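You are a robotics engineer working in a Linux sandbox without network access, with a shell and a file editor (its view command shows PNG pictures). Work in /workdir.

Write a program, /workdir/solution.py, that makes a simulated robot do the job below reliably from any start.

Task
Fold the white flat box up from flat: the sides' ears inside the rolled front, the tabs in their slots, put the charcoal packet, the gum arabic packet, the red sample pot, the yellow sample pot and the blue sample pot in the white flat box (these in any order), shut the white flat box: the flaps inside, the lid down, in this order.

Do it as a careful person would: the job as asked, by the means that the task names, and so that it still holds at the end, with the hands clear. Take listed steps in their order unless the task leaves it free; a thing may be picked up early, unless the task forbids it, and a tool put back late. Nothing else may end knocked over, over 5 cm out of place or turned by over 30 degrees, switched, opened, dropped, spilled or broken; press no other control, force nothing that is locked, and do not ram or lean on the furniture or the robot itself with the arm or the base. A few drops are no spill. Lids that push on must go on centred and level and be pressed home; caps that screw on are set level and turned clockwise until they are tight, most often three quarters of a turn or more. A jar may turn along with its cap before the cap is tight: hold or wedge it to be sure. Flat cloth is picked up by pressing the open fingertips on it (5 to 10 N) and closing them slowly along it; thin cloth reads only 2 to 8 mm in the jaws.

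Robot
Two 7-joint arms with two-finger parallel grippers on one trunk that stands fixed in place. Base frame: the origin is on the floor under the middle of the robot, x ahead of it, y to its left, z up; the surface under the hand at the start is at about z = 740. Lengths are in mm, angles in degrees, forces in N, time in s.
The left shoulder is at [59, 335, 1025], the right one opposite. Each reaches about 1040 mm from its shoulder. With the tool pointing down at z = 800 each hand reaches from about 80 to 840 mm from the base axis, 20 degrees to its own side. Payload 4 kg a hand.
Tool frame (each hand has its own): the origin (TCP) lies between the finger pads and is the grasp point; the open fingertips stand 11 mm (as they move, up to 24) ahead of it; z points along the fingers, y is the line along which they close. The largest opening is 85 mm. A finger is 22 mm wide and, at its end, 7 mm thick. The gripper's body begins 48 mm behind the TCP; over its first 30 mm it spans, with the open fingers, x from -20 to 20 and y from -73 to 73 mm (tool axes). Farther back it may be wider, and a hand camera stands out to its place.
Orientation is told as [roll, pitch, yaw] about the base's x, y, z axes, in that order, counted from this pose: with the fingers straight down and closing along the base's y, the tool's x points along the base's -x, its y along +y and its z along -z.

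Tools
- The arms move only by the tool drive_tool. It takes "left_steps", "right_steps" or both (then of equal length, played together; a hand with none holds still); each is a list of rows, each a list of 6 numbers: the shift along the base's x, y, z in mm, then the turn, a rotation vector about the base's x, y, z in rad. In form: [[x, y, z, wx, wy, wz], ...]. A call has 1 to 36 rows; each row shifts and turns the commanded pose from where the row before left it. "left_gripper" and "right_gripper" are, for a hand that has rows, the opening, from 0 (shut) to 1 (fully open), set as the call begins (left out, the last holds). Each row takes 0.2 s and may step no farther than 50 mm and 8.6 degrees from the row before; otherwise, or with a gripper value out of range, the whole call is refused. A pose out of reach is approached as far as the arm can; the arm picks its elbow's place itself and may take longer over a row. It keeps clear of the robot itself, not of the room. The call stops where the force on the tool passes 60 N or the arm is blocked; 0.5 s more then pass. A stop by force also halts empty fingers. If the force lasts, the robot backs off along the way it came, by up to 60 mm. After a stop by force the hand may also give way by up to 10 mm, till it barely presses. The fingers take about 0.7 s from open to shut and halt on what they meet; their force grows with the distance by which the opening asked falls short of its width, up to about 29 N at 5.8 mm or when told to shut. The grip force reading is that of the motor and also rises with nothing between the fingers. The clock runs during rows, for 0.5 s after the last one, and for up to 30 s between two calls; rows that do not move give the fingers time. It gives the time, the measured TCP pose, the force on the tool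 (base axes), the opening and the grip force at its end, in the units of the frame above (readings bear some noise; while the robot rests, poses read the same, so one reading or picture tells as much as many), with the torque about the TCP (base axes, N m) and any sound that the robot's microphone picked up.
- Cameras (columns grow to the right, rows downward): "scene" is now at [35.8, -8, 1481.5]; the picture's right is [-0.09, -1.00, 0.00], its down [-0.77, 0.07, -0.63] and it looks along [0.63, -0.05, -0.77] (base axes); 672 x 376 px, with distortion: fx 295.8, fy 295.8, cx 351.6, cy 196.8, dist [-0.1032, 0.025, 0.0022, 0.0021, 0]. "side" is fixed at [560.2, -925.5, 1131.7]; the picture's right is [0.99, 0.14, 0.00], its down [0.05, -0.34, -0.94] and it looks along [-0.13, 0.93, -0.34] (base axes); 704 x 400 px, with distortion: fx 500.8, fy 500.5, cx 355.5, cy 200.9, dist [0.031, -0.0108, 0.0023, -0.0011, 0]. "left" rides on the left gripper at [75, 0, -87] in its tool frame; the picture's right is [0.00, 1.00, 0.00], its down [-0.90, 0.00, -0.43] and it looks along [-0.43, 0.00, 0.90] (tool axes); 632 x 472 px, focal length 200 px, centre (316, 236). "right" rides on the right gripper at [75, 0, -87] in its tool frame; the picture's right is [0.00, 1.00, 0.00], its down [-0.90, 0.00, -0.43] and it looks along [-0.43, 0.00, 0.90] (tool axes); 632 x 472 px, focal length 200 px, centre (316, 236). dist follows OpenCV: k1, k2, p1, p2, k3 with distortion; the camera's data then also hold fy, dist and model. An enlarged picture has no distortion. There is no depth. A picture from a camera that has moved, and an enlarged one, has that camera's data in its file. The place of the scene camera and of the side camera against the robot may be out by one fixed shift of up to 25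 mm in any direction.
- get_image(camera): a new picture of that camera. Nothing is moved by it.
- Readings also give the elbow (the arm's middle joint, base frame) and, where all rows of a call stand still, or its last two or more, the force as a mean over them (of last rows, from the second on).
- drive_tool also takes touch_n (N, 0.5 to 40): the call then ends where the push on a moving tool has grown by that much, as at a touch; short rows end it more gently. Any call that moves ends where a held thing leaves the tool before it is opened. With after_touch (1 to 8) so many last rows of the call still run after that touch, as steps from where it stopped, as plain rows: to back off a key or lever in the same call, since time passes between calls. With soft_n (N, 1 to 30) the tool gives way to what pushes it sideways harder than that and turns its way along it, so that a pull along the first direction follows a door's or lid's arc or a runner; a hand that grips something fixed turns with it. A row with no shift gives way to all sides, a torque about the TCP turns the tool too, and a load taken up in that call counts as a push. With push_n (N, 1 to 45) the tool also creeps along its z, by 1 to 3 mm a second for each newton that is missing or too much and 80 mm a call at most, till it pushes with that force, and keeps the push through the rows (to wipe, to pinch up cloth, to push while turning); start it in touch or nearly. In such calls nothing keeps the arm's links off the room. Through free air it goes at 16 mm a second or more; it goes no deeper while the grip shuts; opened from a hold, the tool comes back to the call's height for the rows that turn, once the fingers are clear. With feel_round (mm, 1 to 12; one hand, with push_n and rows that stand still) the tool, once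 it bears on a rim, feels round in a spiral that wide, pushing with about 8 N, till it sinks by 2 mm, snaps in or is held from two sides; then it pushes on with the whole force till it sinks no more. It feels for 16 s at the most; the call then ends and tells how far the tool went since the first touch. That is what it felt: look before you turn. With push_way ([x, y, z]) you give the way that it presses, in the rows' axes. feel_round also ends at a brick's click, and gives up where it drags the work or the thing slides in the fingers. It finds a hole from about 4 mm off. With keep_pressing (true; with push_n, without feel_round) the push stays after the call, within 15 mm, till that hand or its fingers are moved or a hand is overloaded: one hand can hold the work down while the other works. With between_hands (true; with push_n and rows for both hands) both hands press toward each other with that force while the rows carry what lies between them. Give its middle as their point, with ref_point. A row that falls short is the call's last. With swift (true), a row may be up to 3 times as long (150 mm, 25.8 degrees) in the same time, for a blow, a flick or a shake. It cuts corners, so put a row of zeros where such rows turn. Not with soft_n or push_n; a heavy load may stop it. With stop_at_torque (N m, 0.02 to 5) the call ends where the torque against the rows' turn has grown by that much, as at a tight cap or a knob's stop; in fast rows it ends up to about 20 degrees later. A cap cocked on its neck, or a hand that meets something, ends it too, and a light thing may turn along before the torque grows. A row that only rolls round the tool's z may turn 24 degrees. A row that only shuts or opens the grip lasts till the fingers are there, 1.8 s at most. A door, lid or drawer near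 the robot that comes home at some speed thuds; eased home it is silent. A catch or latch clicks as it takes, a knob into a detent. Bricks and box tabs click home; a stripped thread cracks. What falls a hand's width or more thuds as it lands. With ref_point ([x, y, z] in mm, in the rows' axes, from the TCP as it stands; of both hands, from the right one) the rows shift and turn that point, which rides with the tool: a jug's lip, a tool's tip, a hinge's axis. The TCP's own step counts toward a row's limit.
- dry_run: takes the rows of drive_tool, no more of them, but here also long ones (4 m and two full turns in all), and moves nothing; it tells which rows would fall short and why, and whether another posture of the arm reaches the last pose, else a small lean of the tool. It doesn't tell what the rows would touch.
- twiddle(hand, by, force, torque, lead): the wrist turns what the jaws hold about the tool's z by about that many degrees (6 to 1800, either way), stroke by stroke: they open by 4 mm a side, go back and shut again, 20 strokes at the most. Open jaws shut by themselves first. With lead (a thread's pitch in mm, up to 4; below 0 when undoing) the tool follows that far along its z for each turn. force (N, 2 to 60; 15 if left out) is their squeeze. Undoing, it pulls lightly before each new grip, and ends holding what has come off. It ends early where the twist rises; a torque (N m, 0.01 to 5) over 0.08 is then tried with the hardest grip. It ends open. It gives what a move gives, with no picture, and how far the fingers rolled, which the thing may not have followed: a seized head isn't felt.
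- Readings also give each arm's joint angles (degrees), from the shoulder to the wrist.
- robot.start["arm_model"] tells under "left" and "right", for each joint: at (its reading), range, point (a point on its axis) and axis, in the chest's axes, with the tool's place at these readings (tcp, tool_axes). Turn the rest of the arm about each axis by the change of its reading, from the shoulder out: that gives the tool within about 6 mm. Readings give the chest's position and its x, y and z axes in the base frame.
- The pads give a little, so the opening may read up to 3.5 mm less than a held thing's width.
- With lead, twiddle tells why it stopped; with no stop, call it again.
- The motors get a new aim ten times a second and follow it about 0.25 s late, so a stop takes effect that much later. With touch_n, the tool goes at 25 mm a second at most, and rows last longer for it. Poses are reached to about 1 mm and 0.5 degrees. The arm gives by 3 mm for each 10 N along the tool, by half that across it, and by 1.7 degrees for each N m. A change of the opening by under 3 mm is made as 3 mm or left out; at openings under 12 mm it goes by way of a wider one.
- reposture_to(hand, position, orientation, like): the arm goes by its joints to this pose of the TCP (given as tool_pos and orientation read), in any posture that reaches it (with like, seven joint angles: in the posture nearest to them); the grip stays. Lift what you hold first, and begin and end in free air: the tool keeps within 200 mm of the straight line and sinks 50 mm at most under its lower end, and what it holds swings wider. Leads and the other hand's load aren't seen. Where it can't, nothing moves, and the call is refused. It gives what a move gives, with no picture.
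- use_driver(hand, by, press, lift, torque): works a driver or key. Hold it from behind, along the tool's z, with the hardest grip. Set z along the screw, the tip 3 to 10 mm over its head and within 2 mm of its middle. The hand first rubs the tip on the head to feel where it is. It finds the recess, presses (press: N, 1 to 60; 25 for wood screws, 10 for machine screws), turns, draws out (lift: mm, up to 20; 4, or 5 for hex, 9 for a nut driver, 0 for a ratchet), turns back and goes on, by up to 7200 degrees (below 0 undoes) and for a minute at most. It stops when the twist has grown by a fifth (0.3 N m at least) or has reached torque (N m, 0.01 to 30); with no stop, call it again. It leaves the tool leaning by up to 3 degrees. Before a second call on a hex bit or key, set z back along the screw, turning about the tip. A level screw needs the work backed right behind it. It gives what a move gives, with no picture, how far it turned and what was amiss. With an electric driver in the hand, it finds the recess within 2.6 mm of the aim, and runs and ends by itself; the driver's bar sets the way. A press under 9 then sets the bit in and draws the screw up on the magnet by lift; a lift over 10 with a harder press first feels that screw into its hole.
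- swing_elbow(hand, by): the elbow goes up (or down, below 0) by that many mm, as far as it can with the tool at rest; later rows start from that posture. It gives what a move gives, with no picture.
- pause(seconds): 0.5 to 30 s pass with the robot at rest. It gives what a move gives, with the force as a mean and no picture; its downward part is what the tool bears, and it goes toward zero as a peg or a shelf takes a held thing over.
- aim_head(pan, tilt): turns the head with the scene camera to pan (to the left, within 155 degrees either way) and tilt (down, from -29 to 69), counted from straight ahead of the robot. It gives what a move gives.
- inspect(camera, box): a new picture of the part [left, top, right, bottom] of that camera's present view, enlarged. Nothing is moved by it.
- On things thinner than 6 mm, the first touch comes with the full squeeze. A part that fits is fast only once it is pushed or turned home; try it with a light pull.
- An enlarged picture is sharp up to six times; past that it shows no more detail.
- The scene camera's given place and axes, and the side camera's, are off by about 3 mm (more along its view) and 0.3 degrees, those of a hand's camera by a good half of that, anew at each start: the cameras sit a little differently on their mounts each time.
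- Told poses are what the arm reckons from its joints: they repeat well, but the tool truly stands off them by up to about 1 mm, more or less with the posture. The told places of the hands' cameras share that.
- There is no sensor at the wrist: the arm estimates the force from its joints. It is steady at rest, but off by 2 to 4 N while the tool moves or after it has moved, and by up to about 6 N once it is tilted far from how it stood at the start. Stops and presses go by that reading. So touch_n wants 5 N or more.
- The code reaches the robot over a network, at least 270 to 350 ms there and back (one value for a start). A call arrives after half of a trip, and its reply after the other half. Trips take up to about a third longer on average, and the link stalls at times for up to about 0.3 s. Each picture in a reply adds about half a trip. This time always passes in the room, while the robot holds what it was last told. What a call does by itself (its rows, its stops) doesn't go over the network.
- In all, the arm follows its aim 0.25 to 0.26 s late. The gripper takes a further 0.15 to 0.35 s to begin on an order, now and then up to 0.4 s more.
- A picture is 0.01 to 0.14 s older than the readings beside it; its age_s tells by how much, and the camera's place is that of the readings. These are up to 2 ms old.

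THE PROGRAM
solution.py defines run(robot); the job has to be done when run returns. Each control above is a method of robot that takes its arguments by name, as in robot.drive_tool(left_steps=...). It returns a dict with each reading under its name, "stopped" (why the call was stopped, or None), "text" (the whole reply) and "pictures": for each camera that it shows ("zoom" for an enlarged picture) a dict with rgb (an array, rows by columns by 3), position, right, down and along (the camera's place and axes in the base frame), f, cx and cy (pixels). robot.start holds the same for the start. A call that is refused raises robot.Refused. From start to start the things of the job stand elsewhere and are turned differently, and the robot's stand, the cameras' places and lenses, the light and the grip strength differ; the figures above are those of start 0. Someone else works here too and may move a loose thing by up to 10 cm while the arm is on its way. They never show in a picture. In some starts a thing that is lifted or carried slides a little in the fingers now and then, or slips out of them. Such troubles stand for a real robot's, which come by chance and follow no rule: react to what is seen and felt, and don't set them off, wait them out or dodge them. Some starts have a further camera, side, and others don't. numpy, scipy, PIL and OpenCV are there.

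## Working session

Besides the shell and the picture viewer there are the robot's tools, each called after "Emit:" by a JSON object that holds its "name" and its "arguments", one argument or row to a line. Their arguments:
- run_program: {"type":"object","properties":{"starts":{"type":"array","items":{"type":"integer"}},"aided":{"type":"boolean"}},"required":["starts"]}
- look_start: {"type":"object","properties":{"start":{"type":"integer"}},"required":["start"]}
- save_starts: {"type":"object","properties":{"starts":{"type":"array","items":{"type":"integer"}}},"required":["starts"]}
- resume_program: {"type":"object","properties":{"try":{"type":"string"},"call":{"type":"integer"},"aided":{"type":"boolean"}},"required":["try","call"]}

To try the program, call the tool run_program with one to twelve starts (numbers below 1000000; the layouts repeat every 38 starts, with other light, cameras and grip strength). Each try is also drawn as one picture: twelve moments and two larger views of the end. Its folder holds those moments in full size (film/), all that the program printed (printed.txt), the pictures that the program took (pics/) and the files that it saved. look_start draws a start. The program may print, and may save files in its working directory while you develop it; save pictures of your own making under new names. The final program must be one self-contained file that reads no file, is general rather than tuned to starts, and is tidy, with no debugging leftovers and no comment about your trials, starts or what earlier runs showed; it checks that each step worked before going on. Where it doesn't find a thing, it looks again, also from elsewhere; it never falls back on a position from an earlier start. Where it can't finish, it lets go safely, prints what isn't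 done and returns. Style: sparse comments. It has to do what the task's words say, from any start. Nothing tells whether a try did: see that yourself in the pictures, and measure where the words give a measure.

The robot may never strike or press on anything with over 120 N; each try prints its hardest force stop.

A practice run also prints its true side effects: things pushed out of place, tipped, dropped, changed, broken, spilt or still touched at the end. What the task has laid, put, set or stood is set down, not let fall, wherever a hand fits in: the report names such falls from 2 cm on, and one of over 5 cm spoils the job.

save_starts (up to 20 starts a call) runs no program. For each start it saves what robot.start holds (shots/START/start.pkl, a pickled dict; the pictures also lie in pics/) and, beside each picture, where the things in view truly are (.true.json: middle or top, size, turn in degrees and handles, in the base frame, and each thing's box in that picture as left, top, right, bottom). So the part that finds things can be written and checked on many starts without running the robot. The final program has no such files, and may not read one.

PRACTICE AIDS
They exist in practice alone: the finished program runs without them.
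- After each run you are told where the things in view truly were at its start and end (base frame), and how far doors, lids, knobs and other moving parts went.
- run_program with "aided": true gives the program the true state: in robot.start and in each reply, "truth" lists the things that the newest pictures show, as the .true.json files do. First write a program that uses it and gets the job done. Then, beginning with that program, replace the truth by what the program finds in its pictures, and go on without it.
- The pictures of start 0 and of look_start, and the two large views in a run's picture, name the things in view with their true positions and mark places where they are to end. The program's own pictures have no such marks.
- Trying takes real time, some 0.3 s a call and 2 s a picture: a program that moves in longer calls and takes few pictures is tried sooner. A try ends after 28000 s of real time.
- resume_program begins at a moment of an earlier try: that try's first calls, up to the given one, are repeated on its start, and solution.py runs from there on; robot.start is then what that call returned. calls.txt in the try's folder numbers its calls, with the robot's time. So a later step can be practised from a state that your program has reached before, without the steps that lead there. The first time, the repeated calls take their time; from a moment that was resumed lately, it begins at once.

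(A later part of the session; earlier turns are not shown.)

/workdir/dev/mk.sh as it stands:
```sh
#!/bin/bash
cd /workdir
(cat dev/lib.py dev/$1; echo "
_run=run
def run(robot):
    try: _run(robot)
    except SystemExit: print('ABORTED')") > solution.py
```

View /workdir/t.png

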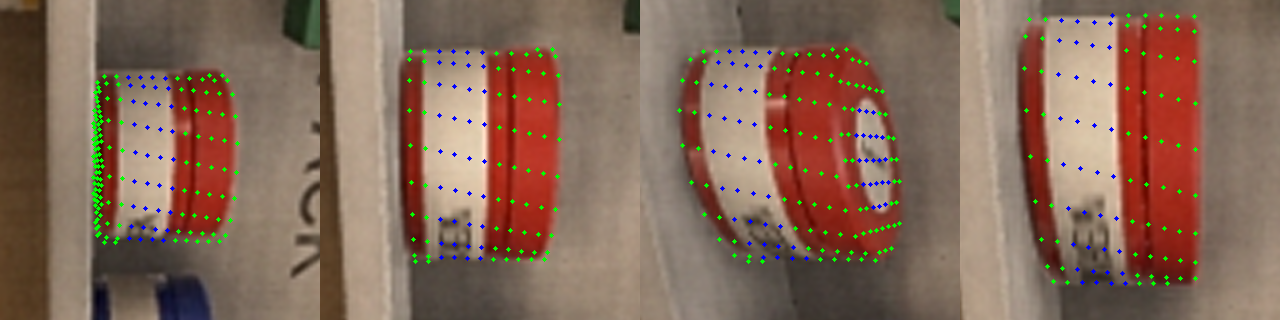

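```bash
cd /workdir; ls; ls src dev; wc -l src/*.py; cat src/mk.sh; cat dev/ex.sh
```

```text
__pycache__
dev
dev.txt
geo.py
m0.png
m1.png
pics
runs
shots
solution.py
src
start0
t.png
dev:
drop.py
e1.py
e10.py
e11.py
e12.py
e13.py
e14.py
e15.py
e16.py
e17.py
e18.py
e19.py
e2.py
e20.py
e21.py
e22.py
e23.py
e3.py
e4.py
e5.py
e6.py
e7.py
e8.py
e9.py
ex.sh
lay.py
lib.py
mk.sh
mock.py
mock2.py
mont.py
pl.py
solution_v1.py
src_v1
tables.pkl
u.py

src:
a_base.py
b_see.py
c_arms.py
d_sight.py
e_plan.py
f_job.py
mk.sh
z_dev.py
  160 src/a_base.py
  247 src/b_see.py
  122 src/c_arms.py
  116 src/d_sight.py
   78 src/e_plan.py
  637 src/f_job.py
  117 src/z_dev.py
 1477 total
#!/bin/bash
# mk.sh clean | mk.sh dev VERBOSE [experiment.py]
cd /workdir/src
cat a_base.py b_see.py c_arms.py d_sight.py e_plan.py f_job.py > /workdir/solution.py
if [ "$1" = dev ]; then echo "VERBOSE=$2" >> /workdir/solution.py; cat z_dev.py $3 >> /workdir/solution.py; fi
python3 -m py_compile /workdir/solution.py && wc -l /workdir/solution.py
#!/bin/bash
# ex.sh RUN STATECALL STARTCALL VERBOSE < body   (body: lines of experiment(robot) with j defined)
cd /workdir
python3 - "$@" > /tmp/exp_head.py <<'PY'
import pickle,sys
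L,S=pickle.load(open(f'runs/{sys.argv[1]}/log.pkl','rb'))
print('_S =',repr(S[int(sys.argv[2])][1]))
import glob,json
f=sorted(glob.glob(f'runs/{sys.argv[1]}/pics/*_scene.json'))[-1]; J=json.load(open(f))
from PIL import Image
w,h=Image.open(f[:-4]+'png').size
print('_OV = {k: np.array(v) if isinstance(v, list) else v for k, v in',repr(J),'.items()}; _OV["rgb"] = np.zeros((%d,%d,3))'%(h,w))
print('def experiment(robot):\n    j = restore(robot,_S,%s); arms = j.arms'%sys.argv[3])
PY
cat /tmp/exp_head.py > /tmp/exp.py; sed 's/^/    /' >> /tmp/exp.py
src/mk.sh dev $4 /tmp/exp.py
```

```bash
cd /workdir; cat src/a_base.py src/b_see.py
```

```text
"""Folds a die-cut mailer box up from flat, packs it and shuts it.

Box frame: origin under the middle of the box's floor, Y toward the rolled
front (the robot's left), X across the box (away from the robot), z up.
"""
import re
from collections import namedtuple

import cv2
import numpy as np
from scipy.optimize import least_squares
from scipy.spatial.transform import Rotation

TABLE = 740.0
CARD = 2.8
UP = np.array([0.0, 0.0, 1.0])
DOWNWARD = np.diag([-1.0, 1.0, -1.0])
HANDS = ('left', 'right')
SHOULDER = {'left': np.array([59.0, 335.0, 1025.0]), 'right': np.array([59.0, -335.0, 1025.0])}
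WRIST = 310.0
REACH = 712.0


class Failed(Exception):
    pass


class Blocked(Failed):
    pass


class Slipped(Failed):
    pass


def vec(*values):
    return np.array(values, float)


def sind(angle):
    return np.sin(np.radians(angle))


def cosd(angle):
    return np.cos(np.radians(angle))


def turn(axis, angle):
    return cv2.Rodrigues(np.radians(angle) * np.asarray(axis, float))[0]


def rx(angle):
    return turn((1, 0, 0), angle)


def ry(angle):
    return turn((0, 1, 0), angle)


def rz(angle):
    return turn(UP, angle)


def lean(toward, angle):
    return turn(np.cross(UP, toward), angle)


def tip_ahead(width):
    """How far the fingertips stand ahead of the TCP at this opening."""
    return np.sqrt(57.15 ** 2 - (width / 2 - 5.6) ** 2) - 33.2


def both_sides(half):
    return half + [(-x, y) for x, y in reversed(half)]


def make_panels():
    """name: (parent, a point of its crease, the way out from the crease, flat outline)."""
    panels = {
        'floor': (None, None, None, both_sides([(89, 76.5), (89, -76.5)])),
        'front': ('floor', (0, 76.5), (0, 1), both_sides([(89, 127.6), (89, 76.5)])),
        'top': ('front', (0, 127.6), (0, 1), both_sides([(86, 134.6), (86, 127.6)])),
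        'inner': ('top', (0, 134.6), (0, 1),
                  both_sides([(31, 183), (33, 186), (64, 186), (66, 183), (84.5, 183), (84.5, 134.6)])),
        'back': ('floor', (0, -76.5), (0, -1), both_sides([(89, -76.5), (89, -127.5)])),
        'lid': ('back', (0, -127.5), (0, -1), both_sides([(84.5, -127.5), (84.5, -270.6)])),
        'flap': ('lid', (0, -270.6), (0, -1), both_sides([(80, -270.6), (69, -313)])),
    }
    side = [(89, 73.2), (140.3, 73.2), (140.3, -73.2), (89, -73.2)]
    ear = [(92, 73.2), (92, 131.2), (129, 131.2), (139, 111), (139, 73.2)]
    wing = [(84.5, -133), (94, -138), (105, -146), (116, -158), (124, -170), (128, -181), (128, -248), (84.5, -264)]
    for name, sx in (('near', -1), ('far', 1)):
        panels[name + ' side'] = ('floor', (sx * 89, 0), (sx, 0), np.array(side) * (sx, 1))
        panels[name + ' wing'] = ('lid', (sx * 84.5, 0), (sx, 0), np.array(wing) * (sx, 1))
        for end, sy in (('front', 1), ('back', -1)):
            panels[f'{name} {end} ear'] = (name + ' side', (0, sy * 73.2), (0, sy), np.array(ear) * (sx, sy))
    return {name: (*rest, np.array(outline, float)) for name, (*rest, outline) in panels.items()}


PANELS = make_panels()

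# size and label: length, width (, height); rim: colour round the label; slot: x, y and the
# hand's yaw in the box; pinch: the fingertips' height over the thing's foot
Good = namedtuple('Good', 'hand size label rim slot pinch')
GOODS = {
    'gum arabic packet': Good('right', (62, 40, 20), (56, 32), 'green', (44, -32, 90), 7),
    'charcoal packet': Good('right', (100, 34, 18), (90, 27), 'black', (-25, 26, 180), 6),
    'blue sample pot': Good('left', (41, 41, 31), (23.5, 23.5), 'blue', (-55, -26.5, 180), 17),
    'red sample pot': Good('left', (41, 41, 31), (23.5, 23.5), 'red', (-6, -26.5, 180), 17),
    'yellow sample pot': Good('left', (41, 41, 31), (23.5, 23.5), 'yellow', (55, 24.5, 180), 21),
}
BOARD = 8.0
BOARD_SIZE = {'left': (240, 100), 'right': (240, 120)}


class Frame:
    """An upright frame on the table."""

    def __init__(self, x, y, yaw):
        self.place = vec(x, y, yaw)
        self.origin = vec(x, y, TABLE)
        self.axes = rz(yaw)

    def point(self, x, y, z=0.0):
        return self.origin + self.axes @ vec(x, y, z)

    def local(self, point):
        return (point - self.origin) @ self.axes

    def pose(self, x, y, z, attitude, width=0.0, finger=0):
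        """The TCP's pose that puts the fingertips' middle (or one finger's inner edge) at a point."""
        axes = self.axes @ attitude @ DOWNWARD
        return self.point(x, y, z) - axes @ vec(0, finger * width / 2, tip_ahead(width)), axes

    def tip(self, pose, width=0.0, finger=0):
        return self.local(pose[0] + pose[1] @ vec(0, finger * width / 2, tip_ahead(width)))


class Box(Frame):
    """The box's place and the angles of its creases."""

    def __init__(self, x, y, yaw, angles=None):
        super().__init__(x, y, yaw)
        self.angles = dict(angles or {})

    def bent(self, angles):
        return Box(*self.place, {**self.angles, **angles})

    def placements(self):
        """Each panel's rotation and shift, from flat coordinates on its mid-plane to the base frame."""
        placed = {}
        for name, (parent, crease, out, _) in PANELS.items():
            if parent is None:
                placed[name] = self.axes, self.point(0, 0, CARD / 2)
                continue
            axes, shift = placed[parent]
            bend = turn((out[1], -out[0], 0), self.angles.get(name, 0.0))
            pivot = vec(*crease, 0)
            placed[name] = axes @ bend, shift + axes @ (pivot - bend @ pivot)
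        return placed


def dense(outline, spacing, inset=0.0):
    """Points along a closed outline, and the number of the edge that each lies on."""
    points, edges = [], []
    for k, (a, b) in enumerate(zip(outline, np.roll(outline, -1, 0))):
        length = np.linalg.norm(b - a)
        if length > 2 * inset:
            along = np.linspace(inset, length - inset, int((length - 2 * inset) / spacing) + 2)
            points.append(a + np.outer(along / length, b - a))
            edges += [k] * len(along)
    return np.concatenate(points), np.array(edges)


class Map:
    """A grid of cells on a level plane."""

    def __init__(self, middle, half, cell=2.0, z=TABLE):
        self.cell = cell
        self.corner = np.asarray(middle[:2], float) - half
        self.shape = tuple(int(2 * h / cell) + 1 for h in np.broadcast_to(half, 2))
        xy = self.corner + cell * np.stack(np.indices(self.shape), -1)
        self.points = np.dstack([xy, np.full(self.shape, z)])

    def fill(self, polygons):
        mask = np.zeros(self.shape, np.uint8)
        for polygon in polygons:
            cells = np.clip((polygon - self.corner) / self.cell, -4000, 4000)
            cv2.fillPoly(mask, [np.round(cells[:, ::-1] * 16).astype(np.int32)], 1, shift=4)
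        return mask

    def read(self, layer, xy):
        cells = np.clip(np.round((xy - self.corner) / self.cell).astype(int), 0, np.array(self.shape) - 1)
        return layer[cells[..., 0], cells[..., 1]]

    def grown(self, mask, by):
        size = 2 * int(abs(by) / self.cell + 0.5) + 1
        disc = cv2.getStructuringElement(cv2.MORPH_ELLIPSE, (size, size))
        return (cv2.dilate if by > 0 else cv2.erode)(mask, disc)


class View:
    """One picture, its camera, and the balls that stand for the arms in it."""

    def __init__(self, camera, picture, balls, error):
        self.camera, self.picture, self.balls = camera, picture, balls
        self.rgb = np.asarray(picture['rgb'], np.float32)
        self.error = error
        self.eye, self.axes = self.mounted(error)

    def mounted(self, error):
        axes = np.column_stack([self.picture[k] for k in ('right', 'down', 'along')])
        return self.picture['position'] + axes @ error[:3], axes @ cv2.Rodrigues(np.radians(error[3:]))[0]

    def pixels(self, points):
        seen = (points - self.eye) @ self.axes
        depth = np.maximum(seen[..., 2], 1e-3)
        x, y = np.clip(seen[..., 0] / depth, -2, 2), np.clip(seen[..., 1] / depth, -2, 2)
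        lens = self.picture
        if lens.get('dist') is not None:
            k1, k2, p1, p2, k3 = lens['dist'][:5]
            r2 = x * x + y * y
            gain = 1 + r2 * (k1 + r2 * (k2 + r2 * k3))
            x, y = x * gain + 2 * p1 * x * y + p2 * (r2 + 2 * x * x), y * gain + p1 * (r2 + 2 * y * y) + 2 * p2 * x * y
        return np.stack([lens['cx'] + lens['f'] * x, lens['cy'] + lens.get('fy', lens['f']) * y], -1)

    def colours(self, points):
        """The colours at a grid of points; black outside the picture."""
        uv = (self.pixels(points) - 0.5).astype(np.float32)
        return cv2.remap(self.rgb, uv[..., 0], uv[..., 1], cv2.INTER_LINEAR)

    def shows(self, points):
        uv = self.pixels(points)
        inside = ((uv > 2) & (uv < np.array(self.rgb.shape[1::-1]) - 2)).all(-1)
        rays = (points - self.eye).astype(np.float32)
        rays /= np.linalg.norm(rays, axis=-1, keepdims=True)
        to_balls = self.balls[:, :3] - self.eye
        tangent = np.sqrt(np.maximum((to_balls ** 2).sum(1) - self.balls[:, 3] ** 2, 1))
        return inside & (rays @ (to_balls / tangent[:, None]).T.astype(np.float32) < 1).all(-1)

    def cast(self, points, eye=None):
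        """Where the lines of sight through these points meet the table."""
        eye = self.eye if eye is None else eye
        return eye[:2] + (points[..., :2] - eye[:2]) * (eye[2] - TABLE) / np.maximum(eye[2] - points[..., 2:], 1)

    def faces(self, box):
        """For each panel, the outline of its face toward the camera: flat, and cast on the table."""
        faces = {}
        for name, (axes, shift) in box.placements().items():
            outline = PANELS[name][3]
            flat = np.c_[outline, np.full(len(outline), np.sign((self.eye - shift) @ axes[:, 2]) * CARD / 2)]
            faces[name] = flat, self.cast(flat @ axes.T + shift)
        return faces

    def silhouette(self, box, grid):
        return grid.fill([cast for _, cast in self.faces(box).values()])

    def spread(self, grid):
        self.grid = grid
        self.map = self.colours(grid.points)
        self.open = self.shows(grid.points)

    def match(self, box, turns):
        """The place where the box's silhouette best covers what is white."""
        blue = self.map[..., 2]
        low, high = np.percentile(blue[self.open], (45, 95))
        white = np.clip(3 * (blue - low) / (high - low + 1) - 1, -1, 1) * self.open
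        white = np.pad(white[::2, ::2], 40).astype(np.float32)
        best = (-np.inf, box)
        for by in turns:
            turned = Box(*box.place + (0, 0, by), box.angles)
            corners = np.concatenate([cast for _, cast in self.faces(turned).values()])
            low, high = corners.min(0), corners.max(0)
            patch = Map((low + high) / 2, (high - low) / 2 + 24, 2 * self.grid.cell)
            mask = self.silhouette(turned, patch)
            scores = cv2.matchTemplate(white, (2.0 * mask - patch.grown(mask, 24)).astype(np.float32), cv2.TM_CCORR)
            cell = np.array(np.unravel_index(scores.argmax(), scores.shape)) - 40
            if scores.max() > best[0]:
                shift = self.grid.corner + cell * patch.cell - patch.corner
                best = scores.max(), Box(*turned.place + (*shift, 0), box.angles)
        return best[1]

    def learn_colours(self, box):
        """Samples card and wood round the box; False where too little of either shows."""
        mask = self.silhouette(box, self.grid)
        card = self.map[self.open & (self.grid.grown(mask, -6) > 0)]
        wood = self.map[self.open & (self.grid.grown(mask, 40) > self.grid.grown(mask, 10))]
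        if min(len(card), len(wood)) < 200:
            return False
        self.dark = 0.3 * np.percentile(wood[:, 0], 70)
        self.card_tint, self.wood_tint = (np.percentile(c[:, 2] / (c[:, 0] + 1), q) for c, q in ((card, 65), (wood, 40)))
        self.level = np.percentile(wood[:, 0], 60)
        return self.card_tint > self.wood_tint + 0.08

    def whiteness(self, rgb):
        """About 1 on card and 0 on wood, whatever the shade."""
        return (rgb[..., 2] / (rgb[..., 0] + 1) - self.wood_tint) / (self.card_tint - self.wood_tint)

    def evidence(self, table):
        """The map as +1 on card, -1 on wood and 0 where neither can be told."""
        x = self.grid.points[..., 0]
        known = self.open & (self.map[..., 0] > self.dark) & (x > table[0]) & (x < table[1])
        return np.clip(4 * (self.whiteness(self.map) - 0.4), -1, 1) * known

    def edges(self, box, search):
        """Finds the silhouette's edges near where the model has them."""
        grid, faces, placed = self.grid, self.faces(box), box.placements()
        mask = grid.fill([cast for _, cast in faces.values()])
        names, flats, spots, normals = [], [], [], []
        for name, (flat, cast) in faces.items():
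            points, edge = dense(flat, 6.0, 4.0)
            run = np.roll(cast, -1, 0) - cast
            way = np.sign(cv2.contourArea(cast.astype(np.float32), True))
            normal = way * run[:, ::-1] * (1, -1) / (np.linalg.norm(run, axis=1, keepdims=True) + 1e-6)
            names += [name] * len(points)
            flats.append(points)
            spots.append(self.cast(points @ placed[name][0].T + placed[name][1]))
            normals.append(normal[edge])
        names, flats, spots, normals = np.array(names), np.vstack(flats), np.vstack(spots), np.vstack(normals)
        outer = grid.read(mask, spots - 5 * normals) > 0
        for out in (4, 8, 12):
            outer &= grid.read(mask, spots + out * normals) == 0
        outer &= grid.read(self.open, spots - 4 * normals) & grid.read(self.open, spots + 4 * normals)
        names, flats, spots, normals = names[outer], flats[outer], spots[outer], normals[outer]
        if not outer.any():
            return Edges(self, names, flats, np.zeros((0, 3)), normals, normals)

        steps = np.arange(-search - 4, search + 4.1, 0.5)
        lines = spots[:, None] + steps[:, None] * normals[:, None]
        along = normals[:, None, ::-1] * (1, -1)
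        rgb = np.mean([self.colours(np.dstack([lines + side * along, np.full(lines.shape[:2], TABLE)]))
                       for side in (-2, -1, 0, 1, 2)], 0)
        contrast = (rgb[..., 2] - self.wood_tint * rgb[..., 0]) / (self.level * (self.card_tint - self.wood_tint))
        offsets = np.arange(-8, 9)
        drop = cv2.filter2D(contrast.astype(np.float32), -1, (-offsets * np.exp(-offsets ** 2 / 12.5) / 6.1)[None])
        peak = drop[:, 8:-8].argmax(1) + 8
        rows = np.arange(len(peak))
        before, at, after = (drop[rows, peak + k] for k in (-1, 0, 1))
        good = (at > 0.1) & (at >= before) & (at >= after)
        good &= (self.whiteness(rgb[rows, peak - 7]) > 0.3) & (self.whiteness(rgb[rows, peak + 8]) < 0.45)
        found = steps[peak] + 0.25 * (before - after) / np.minimum(before - 2 * at + after, -1e-6)
        rays = (np.c_[spots + found[:, None] * normals, np.full(len(spots), TABLE)] - self.eye) @ self.axes
        return Edges(self, names[good], flats[good], rays[good], normals[good], normals)

    def label(self, good, middle, half, foot):
        """The frame of a thing, from its white label, if it stands at the height foot; None if it is not seen."""
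        grid = Map(middle, half, 1.0 if np.max(half) > 90 else 0.5, TABLE + foot + good.size[2])
        white = cv2.GaussianBlur(self.colours(grid.points).min(-1), (0, 0), 0.6 / grid.cell)
        unshaded = white / (cv2.GaussianBlur(white, (0, 0), 4 / grid.cell) + 1)
        masks = [white > level * white.max() for level in np.linspace(0.25, 0.9, 9)]
        masks += [unshaded > level for level in (0.68, 0.76, 0.84, 0.92)]
        roundish = good.label[0] == good.label[1]
        best = (0.36, None)
        for mask in masks:
            outlines, nesting = cv2.findContours(mask.astype(np.uint8), cv2.RETR_CCOMP, cv2.CHAIN_APPROX_NONE)
            for outline, (*_, parent) in zip(outlines, nesting[0] if outlines else []):
                if parent >= 0 or len(outline) * grid.cell < 2 * good.label[1]:
                    continue
                hull = cv2.convexHull(grid.corner.astype(np.float32) + grid.cell * outline[:, 0, ::-1].astype(np.float32))
                centre, (length, width), yaw = cv2.minAreaRect(hull)
                if length < width:
                    length, width, yaw = width, length, yaw + 90
                fill = cv2.contourArea(hull) / (length * width + 1e-6)
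                misfit = max(np.abs(vec(length, width) + grid.cell - good.label).max() / good.label[1],
                             2 * abs(fill - (0.79 if roundish else 0.97)))
                if misfit < best[0] and self.rimmed(good, Frame(*centre, yaw), grid.points[0, 0, 2]):
                    if roundish:
                        moments = cv2.moments(hull - np.float32(centre))
                        centre = centre + vec(moments['m10'], moments['m01']) / moments['m00']
                    best = misfit, Frame(*centre, yaw)
        return best[1]

    def rimmed(self, good, frame, z):
        """Whether what lies round a label has the colour of this thing."""
        def ring(by):
            if good.label[0] == good.label[1]:
                xy = np.array([(cosd(a), sind(a)) for a in range(0, 360, 10)]) * (good.label[0] / 2 + 1.4 * by)
            else:
                xy = dense(np.array(both_sides([(1, 1), (1, -1)])) * good.label / 2, 4)[0]
                xy = xy * (1 + 2 * by / np.array(good.label))
            return self.colours((np.c_[xy, np.full(len(xy), z - TABLE)] @ frame.axes.T + frame.origin)[None])[0]

        red, green, blue = (np.minimum(ring(2), ring(3.5)) / (np.percentile(ring(-3), 75, axis=0) + 1)).T
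        return {'red': (green < 0.55 * red) & (blue < 0.55 * red),
                'yellow': (green >= 0.55 * red) & (green < 1.15 * red) & (blue < 0.52 * green),
                'blue': (blue > 1.3 * green) & (blue > 1.5 * red),
                'green': (red < 0.66) & (green > 1.02 * red),
                'black': red < 0.66}[good.rim].mean() > 0.6


class Edges:
    """Points of the model's outline, and the lines of sight on which a view shows them."""

    def __init__(self, view, names, flats, rays, normals, sought):
        self.view, self.flats, self.rays, self.normals, self.sought = view, flats, rays, normals, sought
        self.groups = {name: names == name for name in set(names)}

    def misses(self, placed, error):
        eye, axes = self.view.mounted(error)
        points = np.zeros_like(self.flats)
        for name, rows in self.groups.items():
            points[rows] = self.flats[rows] @ placed[name][0].T + placed[name][1]
        return ((self.view.cast(eye + self.rays @ axes.T, eye) - self.view.cast(points, eye)) * self.normals).sum(1)


def softened(misses):
    return np.sign(misses) * np.sqrt(np.log1p(misses ** 2))
```

```bash
cd /workdir; cat src/c_arms.py src/d_sight.py
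```

```text
class Arms:
    """Moves the hands along ways of poses; a pose is the TCP's place and the tool's axes."""

    def __init__(self, robot):
        self.robot = robot
        self.now = robot.start
        self.clicks = 0
        self.aim = {hand: self.measured(hand) for hand in HANDS}

    def call(self, control, **arguments):
        try:
            reply = getattr(self.robot, control)(**arguments)
        except self.robot.Refused as refusal:
            raise Blocked(f'{control} was refused: {refusal}')
        if 'left_tool_pos' in reply:
            self.now = reply
        self.clicks += ''.join(re.findall(r'heard: .*', reply['text'])).count('click')
        return reply

    def measured(self, hand):
        axes = Rotation.from_euler('xyz', self.now[hand + '_orientation'], degrees=True).as_matrix()
        return np.array(self.now[hand + '_tool_pos'], float), axes @ DOWNWARD

    def force(self, hand):
        return np.array(self.now[hand + '_contact_force'], float)

    def width(self, hand):
        return self.now[hand + '_grip_width']

    def sync(self, hand):
        """Counts later moves from where the hand truly is, which takes its lag out of them."""
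        self.aim[hand] = self.measured(hand)

    @staticmethod
    def row(start, end):
        return np.r_[end[0] - start[0], Rotation.from_matrix(end[1] @ start[1].T).as_rotvec()]

    def subdivide(self, ways, step, swing):
        paths = {hand: [self.aim[hand]] for hand in ways}
        for k in range(max(map(len, ways.values()))):
            legs = {hand: self.row(paths[hand][-1], way[min(k, len(way) - 1)]) for hand, way in ways.items()}
            count = int(np.ceil(max(max(np.linalg.norm(leg[:3]) / step, np.degrees(np.linalg.norm(leg[3:])) / swing, 1)
                                    for leg in legs.values()) - 1e-6))
            for hand, leg in legs.items():
                place, axes = paths[hand][-1]
                paths[hand] += [(place + leg[:3] * part, Rotation.from_rotvec(leg[3:] * part).as_matrix() @ axes)
                                for part in np.arange(1, count + 1) / count]
        return {hand: path[1:] for hand, path in paths.items()}

    def drive(self, ways, grips, step=30, swing=8, wait=0, carrying=False, **options):
        ways = {hand: way if isinstance(way, list) else [way] for hand, way in ways.items()}
        paths = self.subdivide({hand: way + way[-1:] * wait for hand, way in ways.items()}, step, swing)
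        options.update({hand + '_gripper': min(grip / 85, 1.0) for hand, grip in grips.items() if grip is not None})
        while any(paths.values()):
            for hand, path in paths.items():
                poses = [self.aim[hand]] + path[:36]
                options[hand + '_steps'] = [self.row(*pair).round(5).tolist() for pair in zip(poses, poses[1:])]
                self.aim[hand] = poses[-1]
            reply = self.call('drive_tool', **options)
            stop, done = reply['stopped'], 36
            for hand in paths:
                lag = np.linalg.norm(self.measured(hand)[0] - self.aim[hand][0])
                if stop or lag > 14 or 'push_n' in options or f'{hand} hand out of reach' in reply['text']:
                    self.sync(hand)
            if stop and 'left the tool' in stop:
                if carrying:
                    raise Slipped('it slipped out of the fingers')
                row = re.search(r'row (\d+)', stop)
                done = int(row.group(1)) - 1 if row else 36
            elif stop and 'touch_n' in options:
                break
            elif stop:
                raise Blocked(stop)
            paths = self.subdivide({hand: path[done:] for hand, path in paths.items()}, step * 1.01, swing * 1.01)
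        return reply

    def go(self, hand, way, grip=None, **options):
        return self.drive({hand: way}, {hand: grip}, **options)

    def both(self, left, right, grips=(None, None), **options):
        return self.drive({'left': left, 'right': right}, dict(zip(HANDS, grips)), **options)

    def grip(self, hand, width, wait=2):
        return self.go(hand, self.aim[hand], width, wait=wait)

    def raised(self, hand, by):
        place, axes = self.aim[hand]
        return place + UP * by, axes

    def repose(self, hand, pose):
        """Goes to a pose by the joints, with the elbow outward and the wrist far from its stops."""
        place, axes = pose
        outward = 1 if hand == 'left' else -1
        bearing = outward * np.degrees(np.arctan2(*(place - axes[:, 2] * WRIST - SHOULDER[hand])[1::-1]))
        yaw = (outward * np.degrees(np.arctan2(-axes[1, 0], -axes[0, 0])) + 45) % 360 - 45
        orientation = Rotation.from_matrix(axes @ DOWNWARD).as_euler('xyz', degrees=True)
        try:
            self.call('reposture_to', hand=hand, position=place.tolist(), orientation=orientation.tolist(),
                      like=[-bearing - 28, 40, -42, 80, 25, 66, float(np.clip(158 + bearing - yaw, -170, 170))])
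        except Blocked:
            self.go(hand, pose, step=45)
        self.sync(hand)

    def balls(self, camera):
        """Balls (x, y, z, radius) that cover what a camera may see of the arms."""
        covers = []
        for hand in HANDS:
            (place, axes), width = self.measured(hand), self.width(hand)
            parts = [(0, side * (width / 2 + 7), tip_ahead(width) - z, 16) for side in (-1, 1) for z in (8, 24, 40)]
            parts += [(0, side * (0.3 * width + 26), -45, 22) for side in (-1, 1)]
            parts += [(0, y, -68, 24) for y in (-42, 0, 42)]
            if hand != camera:
                parts += [(0, 0, z, 50) for z in range(-100, -330, -35)]
                parts += [(80, 0, -100, 32), (45, 0, -135, 40), (-55, 0, -110, 32)]
                elbow = np.array(self.now[hand + '_elbow'], float)
                links = np.r_[np.linspace(SHOULDER[hand], elbow, 11), np.linspace(elbow, place - axes[:, 2] * WRIST, 9)]
                covers.append(np.c_[links, np.full(len(links), 60)])
            parts = np.array(parts, float)
            covers.append(np.c_[place + parts[:, :3] @ axes.T, parts[:, 3]])
        return np.vstack(covers)


class Sight:
    """Takes pictures and reads the box, the table and the goods from them."""

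    DOUBT = {'scene': vec(15, 15, 15, 0.3, 0.3, 0.3), 'left': vec(2, 2, 2, 0.2, 0.2, 0.2),
             'right': vec(2, 2, 2, 0.2, 0.2, 0.2)}

    def __init__(self, arms):
        self.arms = arms
        self.errors = {camera: np.zeros(6) for camera in self.DOUBT}
        self.table = (0.0, 2000.0)
        self.overview = None

    def view(self, camera, middle=None, half=None):
        """A new picture; for the head's camera, enlarged on the part round a point if one is given."""
        if middle is None or camera != 'scene':
            picture = self.arms.call('get_image', camera=camera)['pictures'][camera]
        else:
            corners = [(x * half[0], y * half[1], z) for x in (-1, 1) for y in (-1, 1) for z in (0, 60)]
            uv, size = self.overview.pixels(middle + np.array(corners)), np.array(self.overview.rgb.shape[1::-1])
            frame = np.r_[np.clip(uv.min(0), 0, size - 60), np.clip(uv.max(0), 60, size)].astype(int)
            picture = self.arms.call('inspect', camera=camera, box=frame.tolist())['pictures']['zoom']
        return View(camera, picture, self.arms.balls(camera), self.errors[camera])

    def views_of(self, box, hands):
        middle = box.point(0, -65)
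        views = [self.view('scene', middle, (230, 330))] + [self.view(hand) for hand in hands]
        for view in views:
            view.spread(Map(middle, (290, 380)))
        return views

    def fit(self, views, box):
        """Fits the box's place and its raised creases to the edges; also gives the share of edges that agree."""
        views = [view for view in views if view.learn_colours(box)]
        if not views:
            return box, 0.0
        loose = [name for name, angle in box.angles.items() if angle]
        expected = np.r_[box.place, [box.angles[name] for name in loose]]
        doubt = np.r_[20, 20, 5, np.full(len(loose), 2.0)]

        def shaped(values):
            return Box(*values[:3], dict(zip(loose, values[3:])))

        def misses(values):
            placed = shaped(values).placements()
            return np.concatenate([found.misses(placed, found.view.error) for found in edges])

        values = expected
        for search, scale in ((12, 3.0), (4, 1.0)):
            edges = [view.edges(shaped(values), search) for view in views]
            values = least_squares(lambda v: np.r_[softened(misses(v) / scale), softened((v - expected) / doubt / 3) * 3],
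                                   values, ftol=1e-4, max_nfev=12).x
        fitted = shaped(values)
        agreeing = np.vstack([found.normals for found in edges])[np.abs(misses(values)) < 2]
        sought = np.vstack([found.sought for found in edges])
        weights = [((normals @ fitted.axes[:2, :2]) ** 2).sum(0) for normals in (agreeing, sought)]
        return fitted, (weights[0] / (weights[1] + 4)).min()

    def locate(self, views, box):
        found, share = self.fit(views, box)
        if share < 0.6:
            elsewhere, other_share = self.fit(views, views[0].match(box, range(-40, 41, 4)))
            if other_share > share + 0.1:
                return elsewhere, other_share
        return found, share

    def angle(self, views, box, crease, angles):
        """The angle of a crease that the silhouettes bear out; where they leave it open, the one expected."""
        views = [(view, view.evidence(self.table)) for view in views if view.learn_colours(box)]
        angles = np.r_[box.angles.get(crease, 0.0), angles]
        scores = np.array([sum((evidence * view.silhouette(box.bent({crease: angle}), view.grid)).sum()
                               for view, evidence in views) for angle in angles])
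        return angles[np.argmax(scores - np.minimum(4 * np.abs(angles - angles[0]), 80))]

    def calibrate(self, looks):
        """Finds how each camera sits on its mount, from looks at the flat blank with the hands turned two ways."""
        places, edges = [], []
        for views, guess in looks:
            for view in views:
                box = view.match(guess, range(-4, 5, 2))
                if view.learn_colours(box):
                    found = view.edges(self.fit([view], box)[0], 8)
                    if len(found.rays) > max(50, 0.6 * len(found.sought)):
                        edges.append((len(places), found))
            places.append(guess.place)
        if {found.view.camera for _, found in edges} != set(self.DOUBT):
            raise Failed('the flat box is not seen by all cameras')
        doubt = np.concatenate(list(self.DOUBT.values()))

        def split(values):
            return dict(zip(self.DOUBT, values[:18].reshape(3, 6))), values[18:].reshape(-1, 3)

        def misses(values, weigh):
            errors, places = split(values)
            placed = [Box(*place).placements() for place in places]
            data = np.concatenate([found.misses(placed[k], errors[found.view.camera]) for k, found in edges])
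            return np.r_[weigh(data) / 2.5, values[:18] / doubt]

        values = np.r_[np.zeros(18), np.ravel(places)]
        for weigh in (np.positive, softened):
            values = least_squares(misses, values, args=(weigh,), ftol=1e-5, max_nfev=20).x
        self.errors, places = split(values)
        return Box(*places[-1])

    def find_table(self, view, box):
        """The x of the table's near and far edges."""
        grid = Map(box.origin, (400, 450))
        rgb = view.colours(grid.points)
        clear = view.shows(grid.points) & (grid.grown(view.silhouette(box, grid), 10) == 0)
        warmth = np.array([np.median(row[keep, :2].sum(1) - 2 * row[keep, 2]) if keep.sum() > 40 else 0.0
                           for row, keep in zip(rgb, clear)])
        middle = len(warmth) // 2
        off = np.r_[True, warmth[1:-1] < 0.7 * np.median(warmth[middle - 50:middle + 50]), True]
        ends = np.flatnonzero(off[:middle])[-1], middle + np.flatnonzero(off[middle:])[0]
        self.table = tuple(grid.corner[0] + grid.cell * np.array(ends))
```

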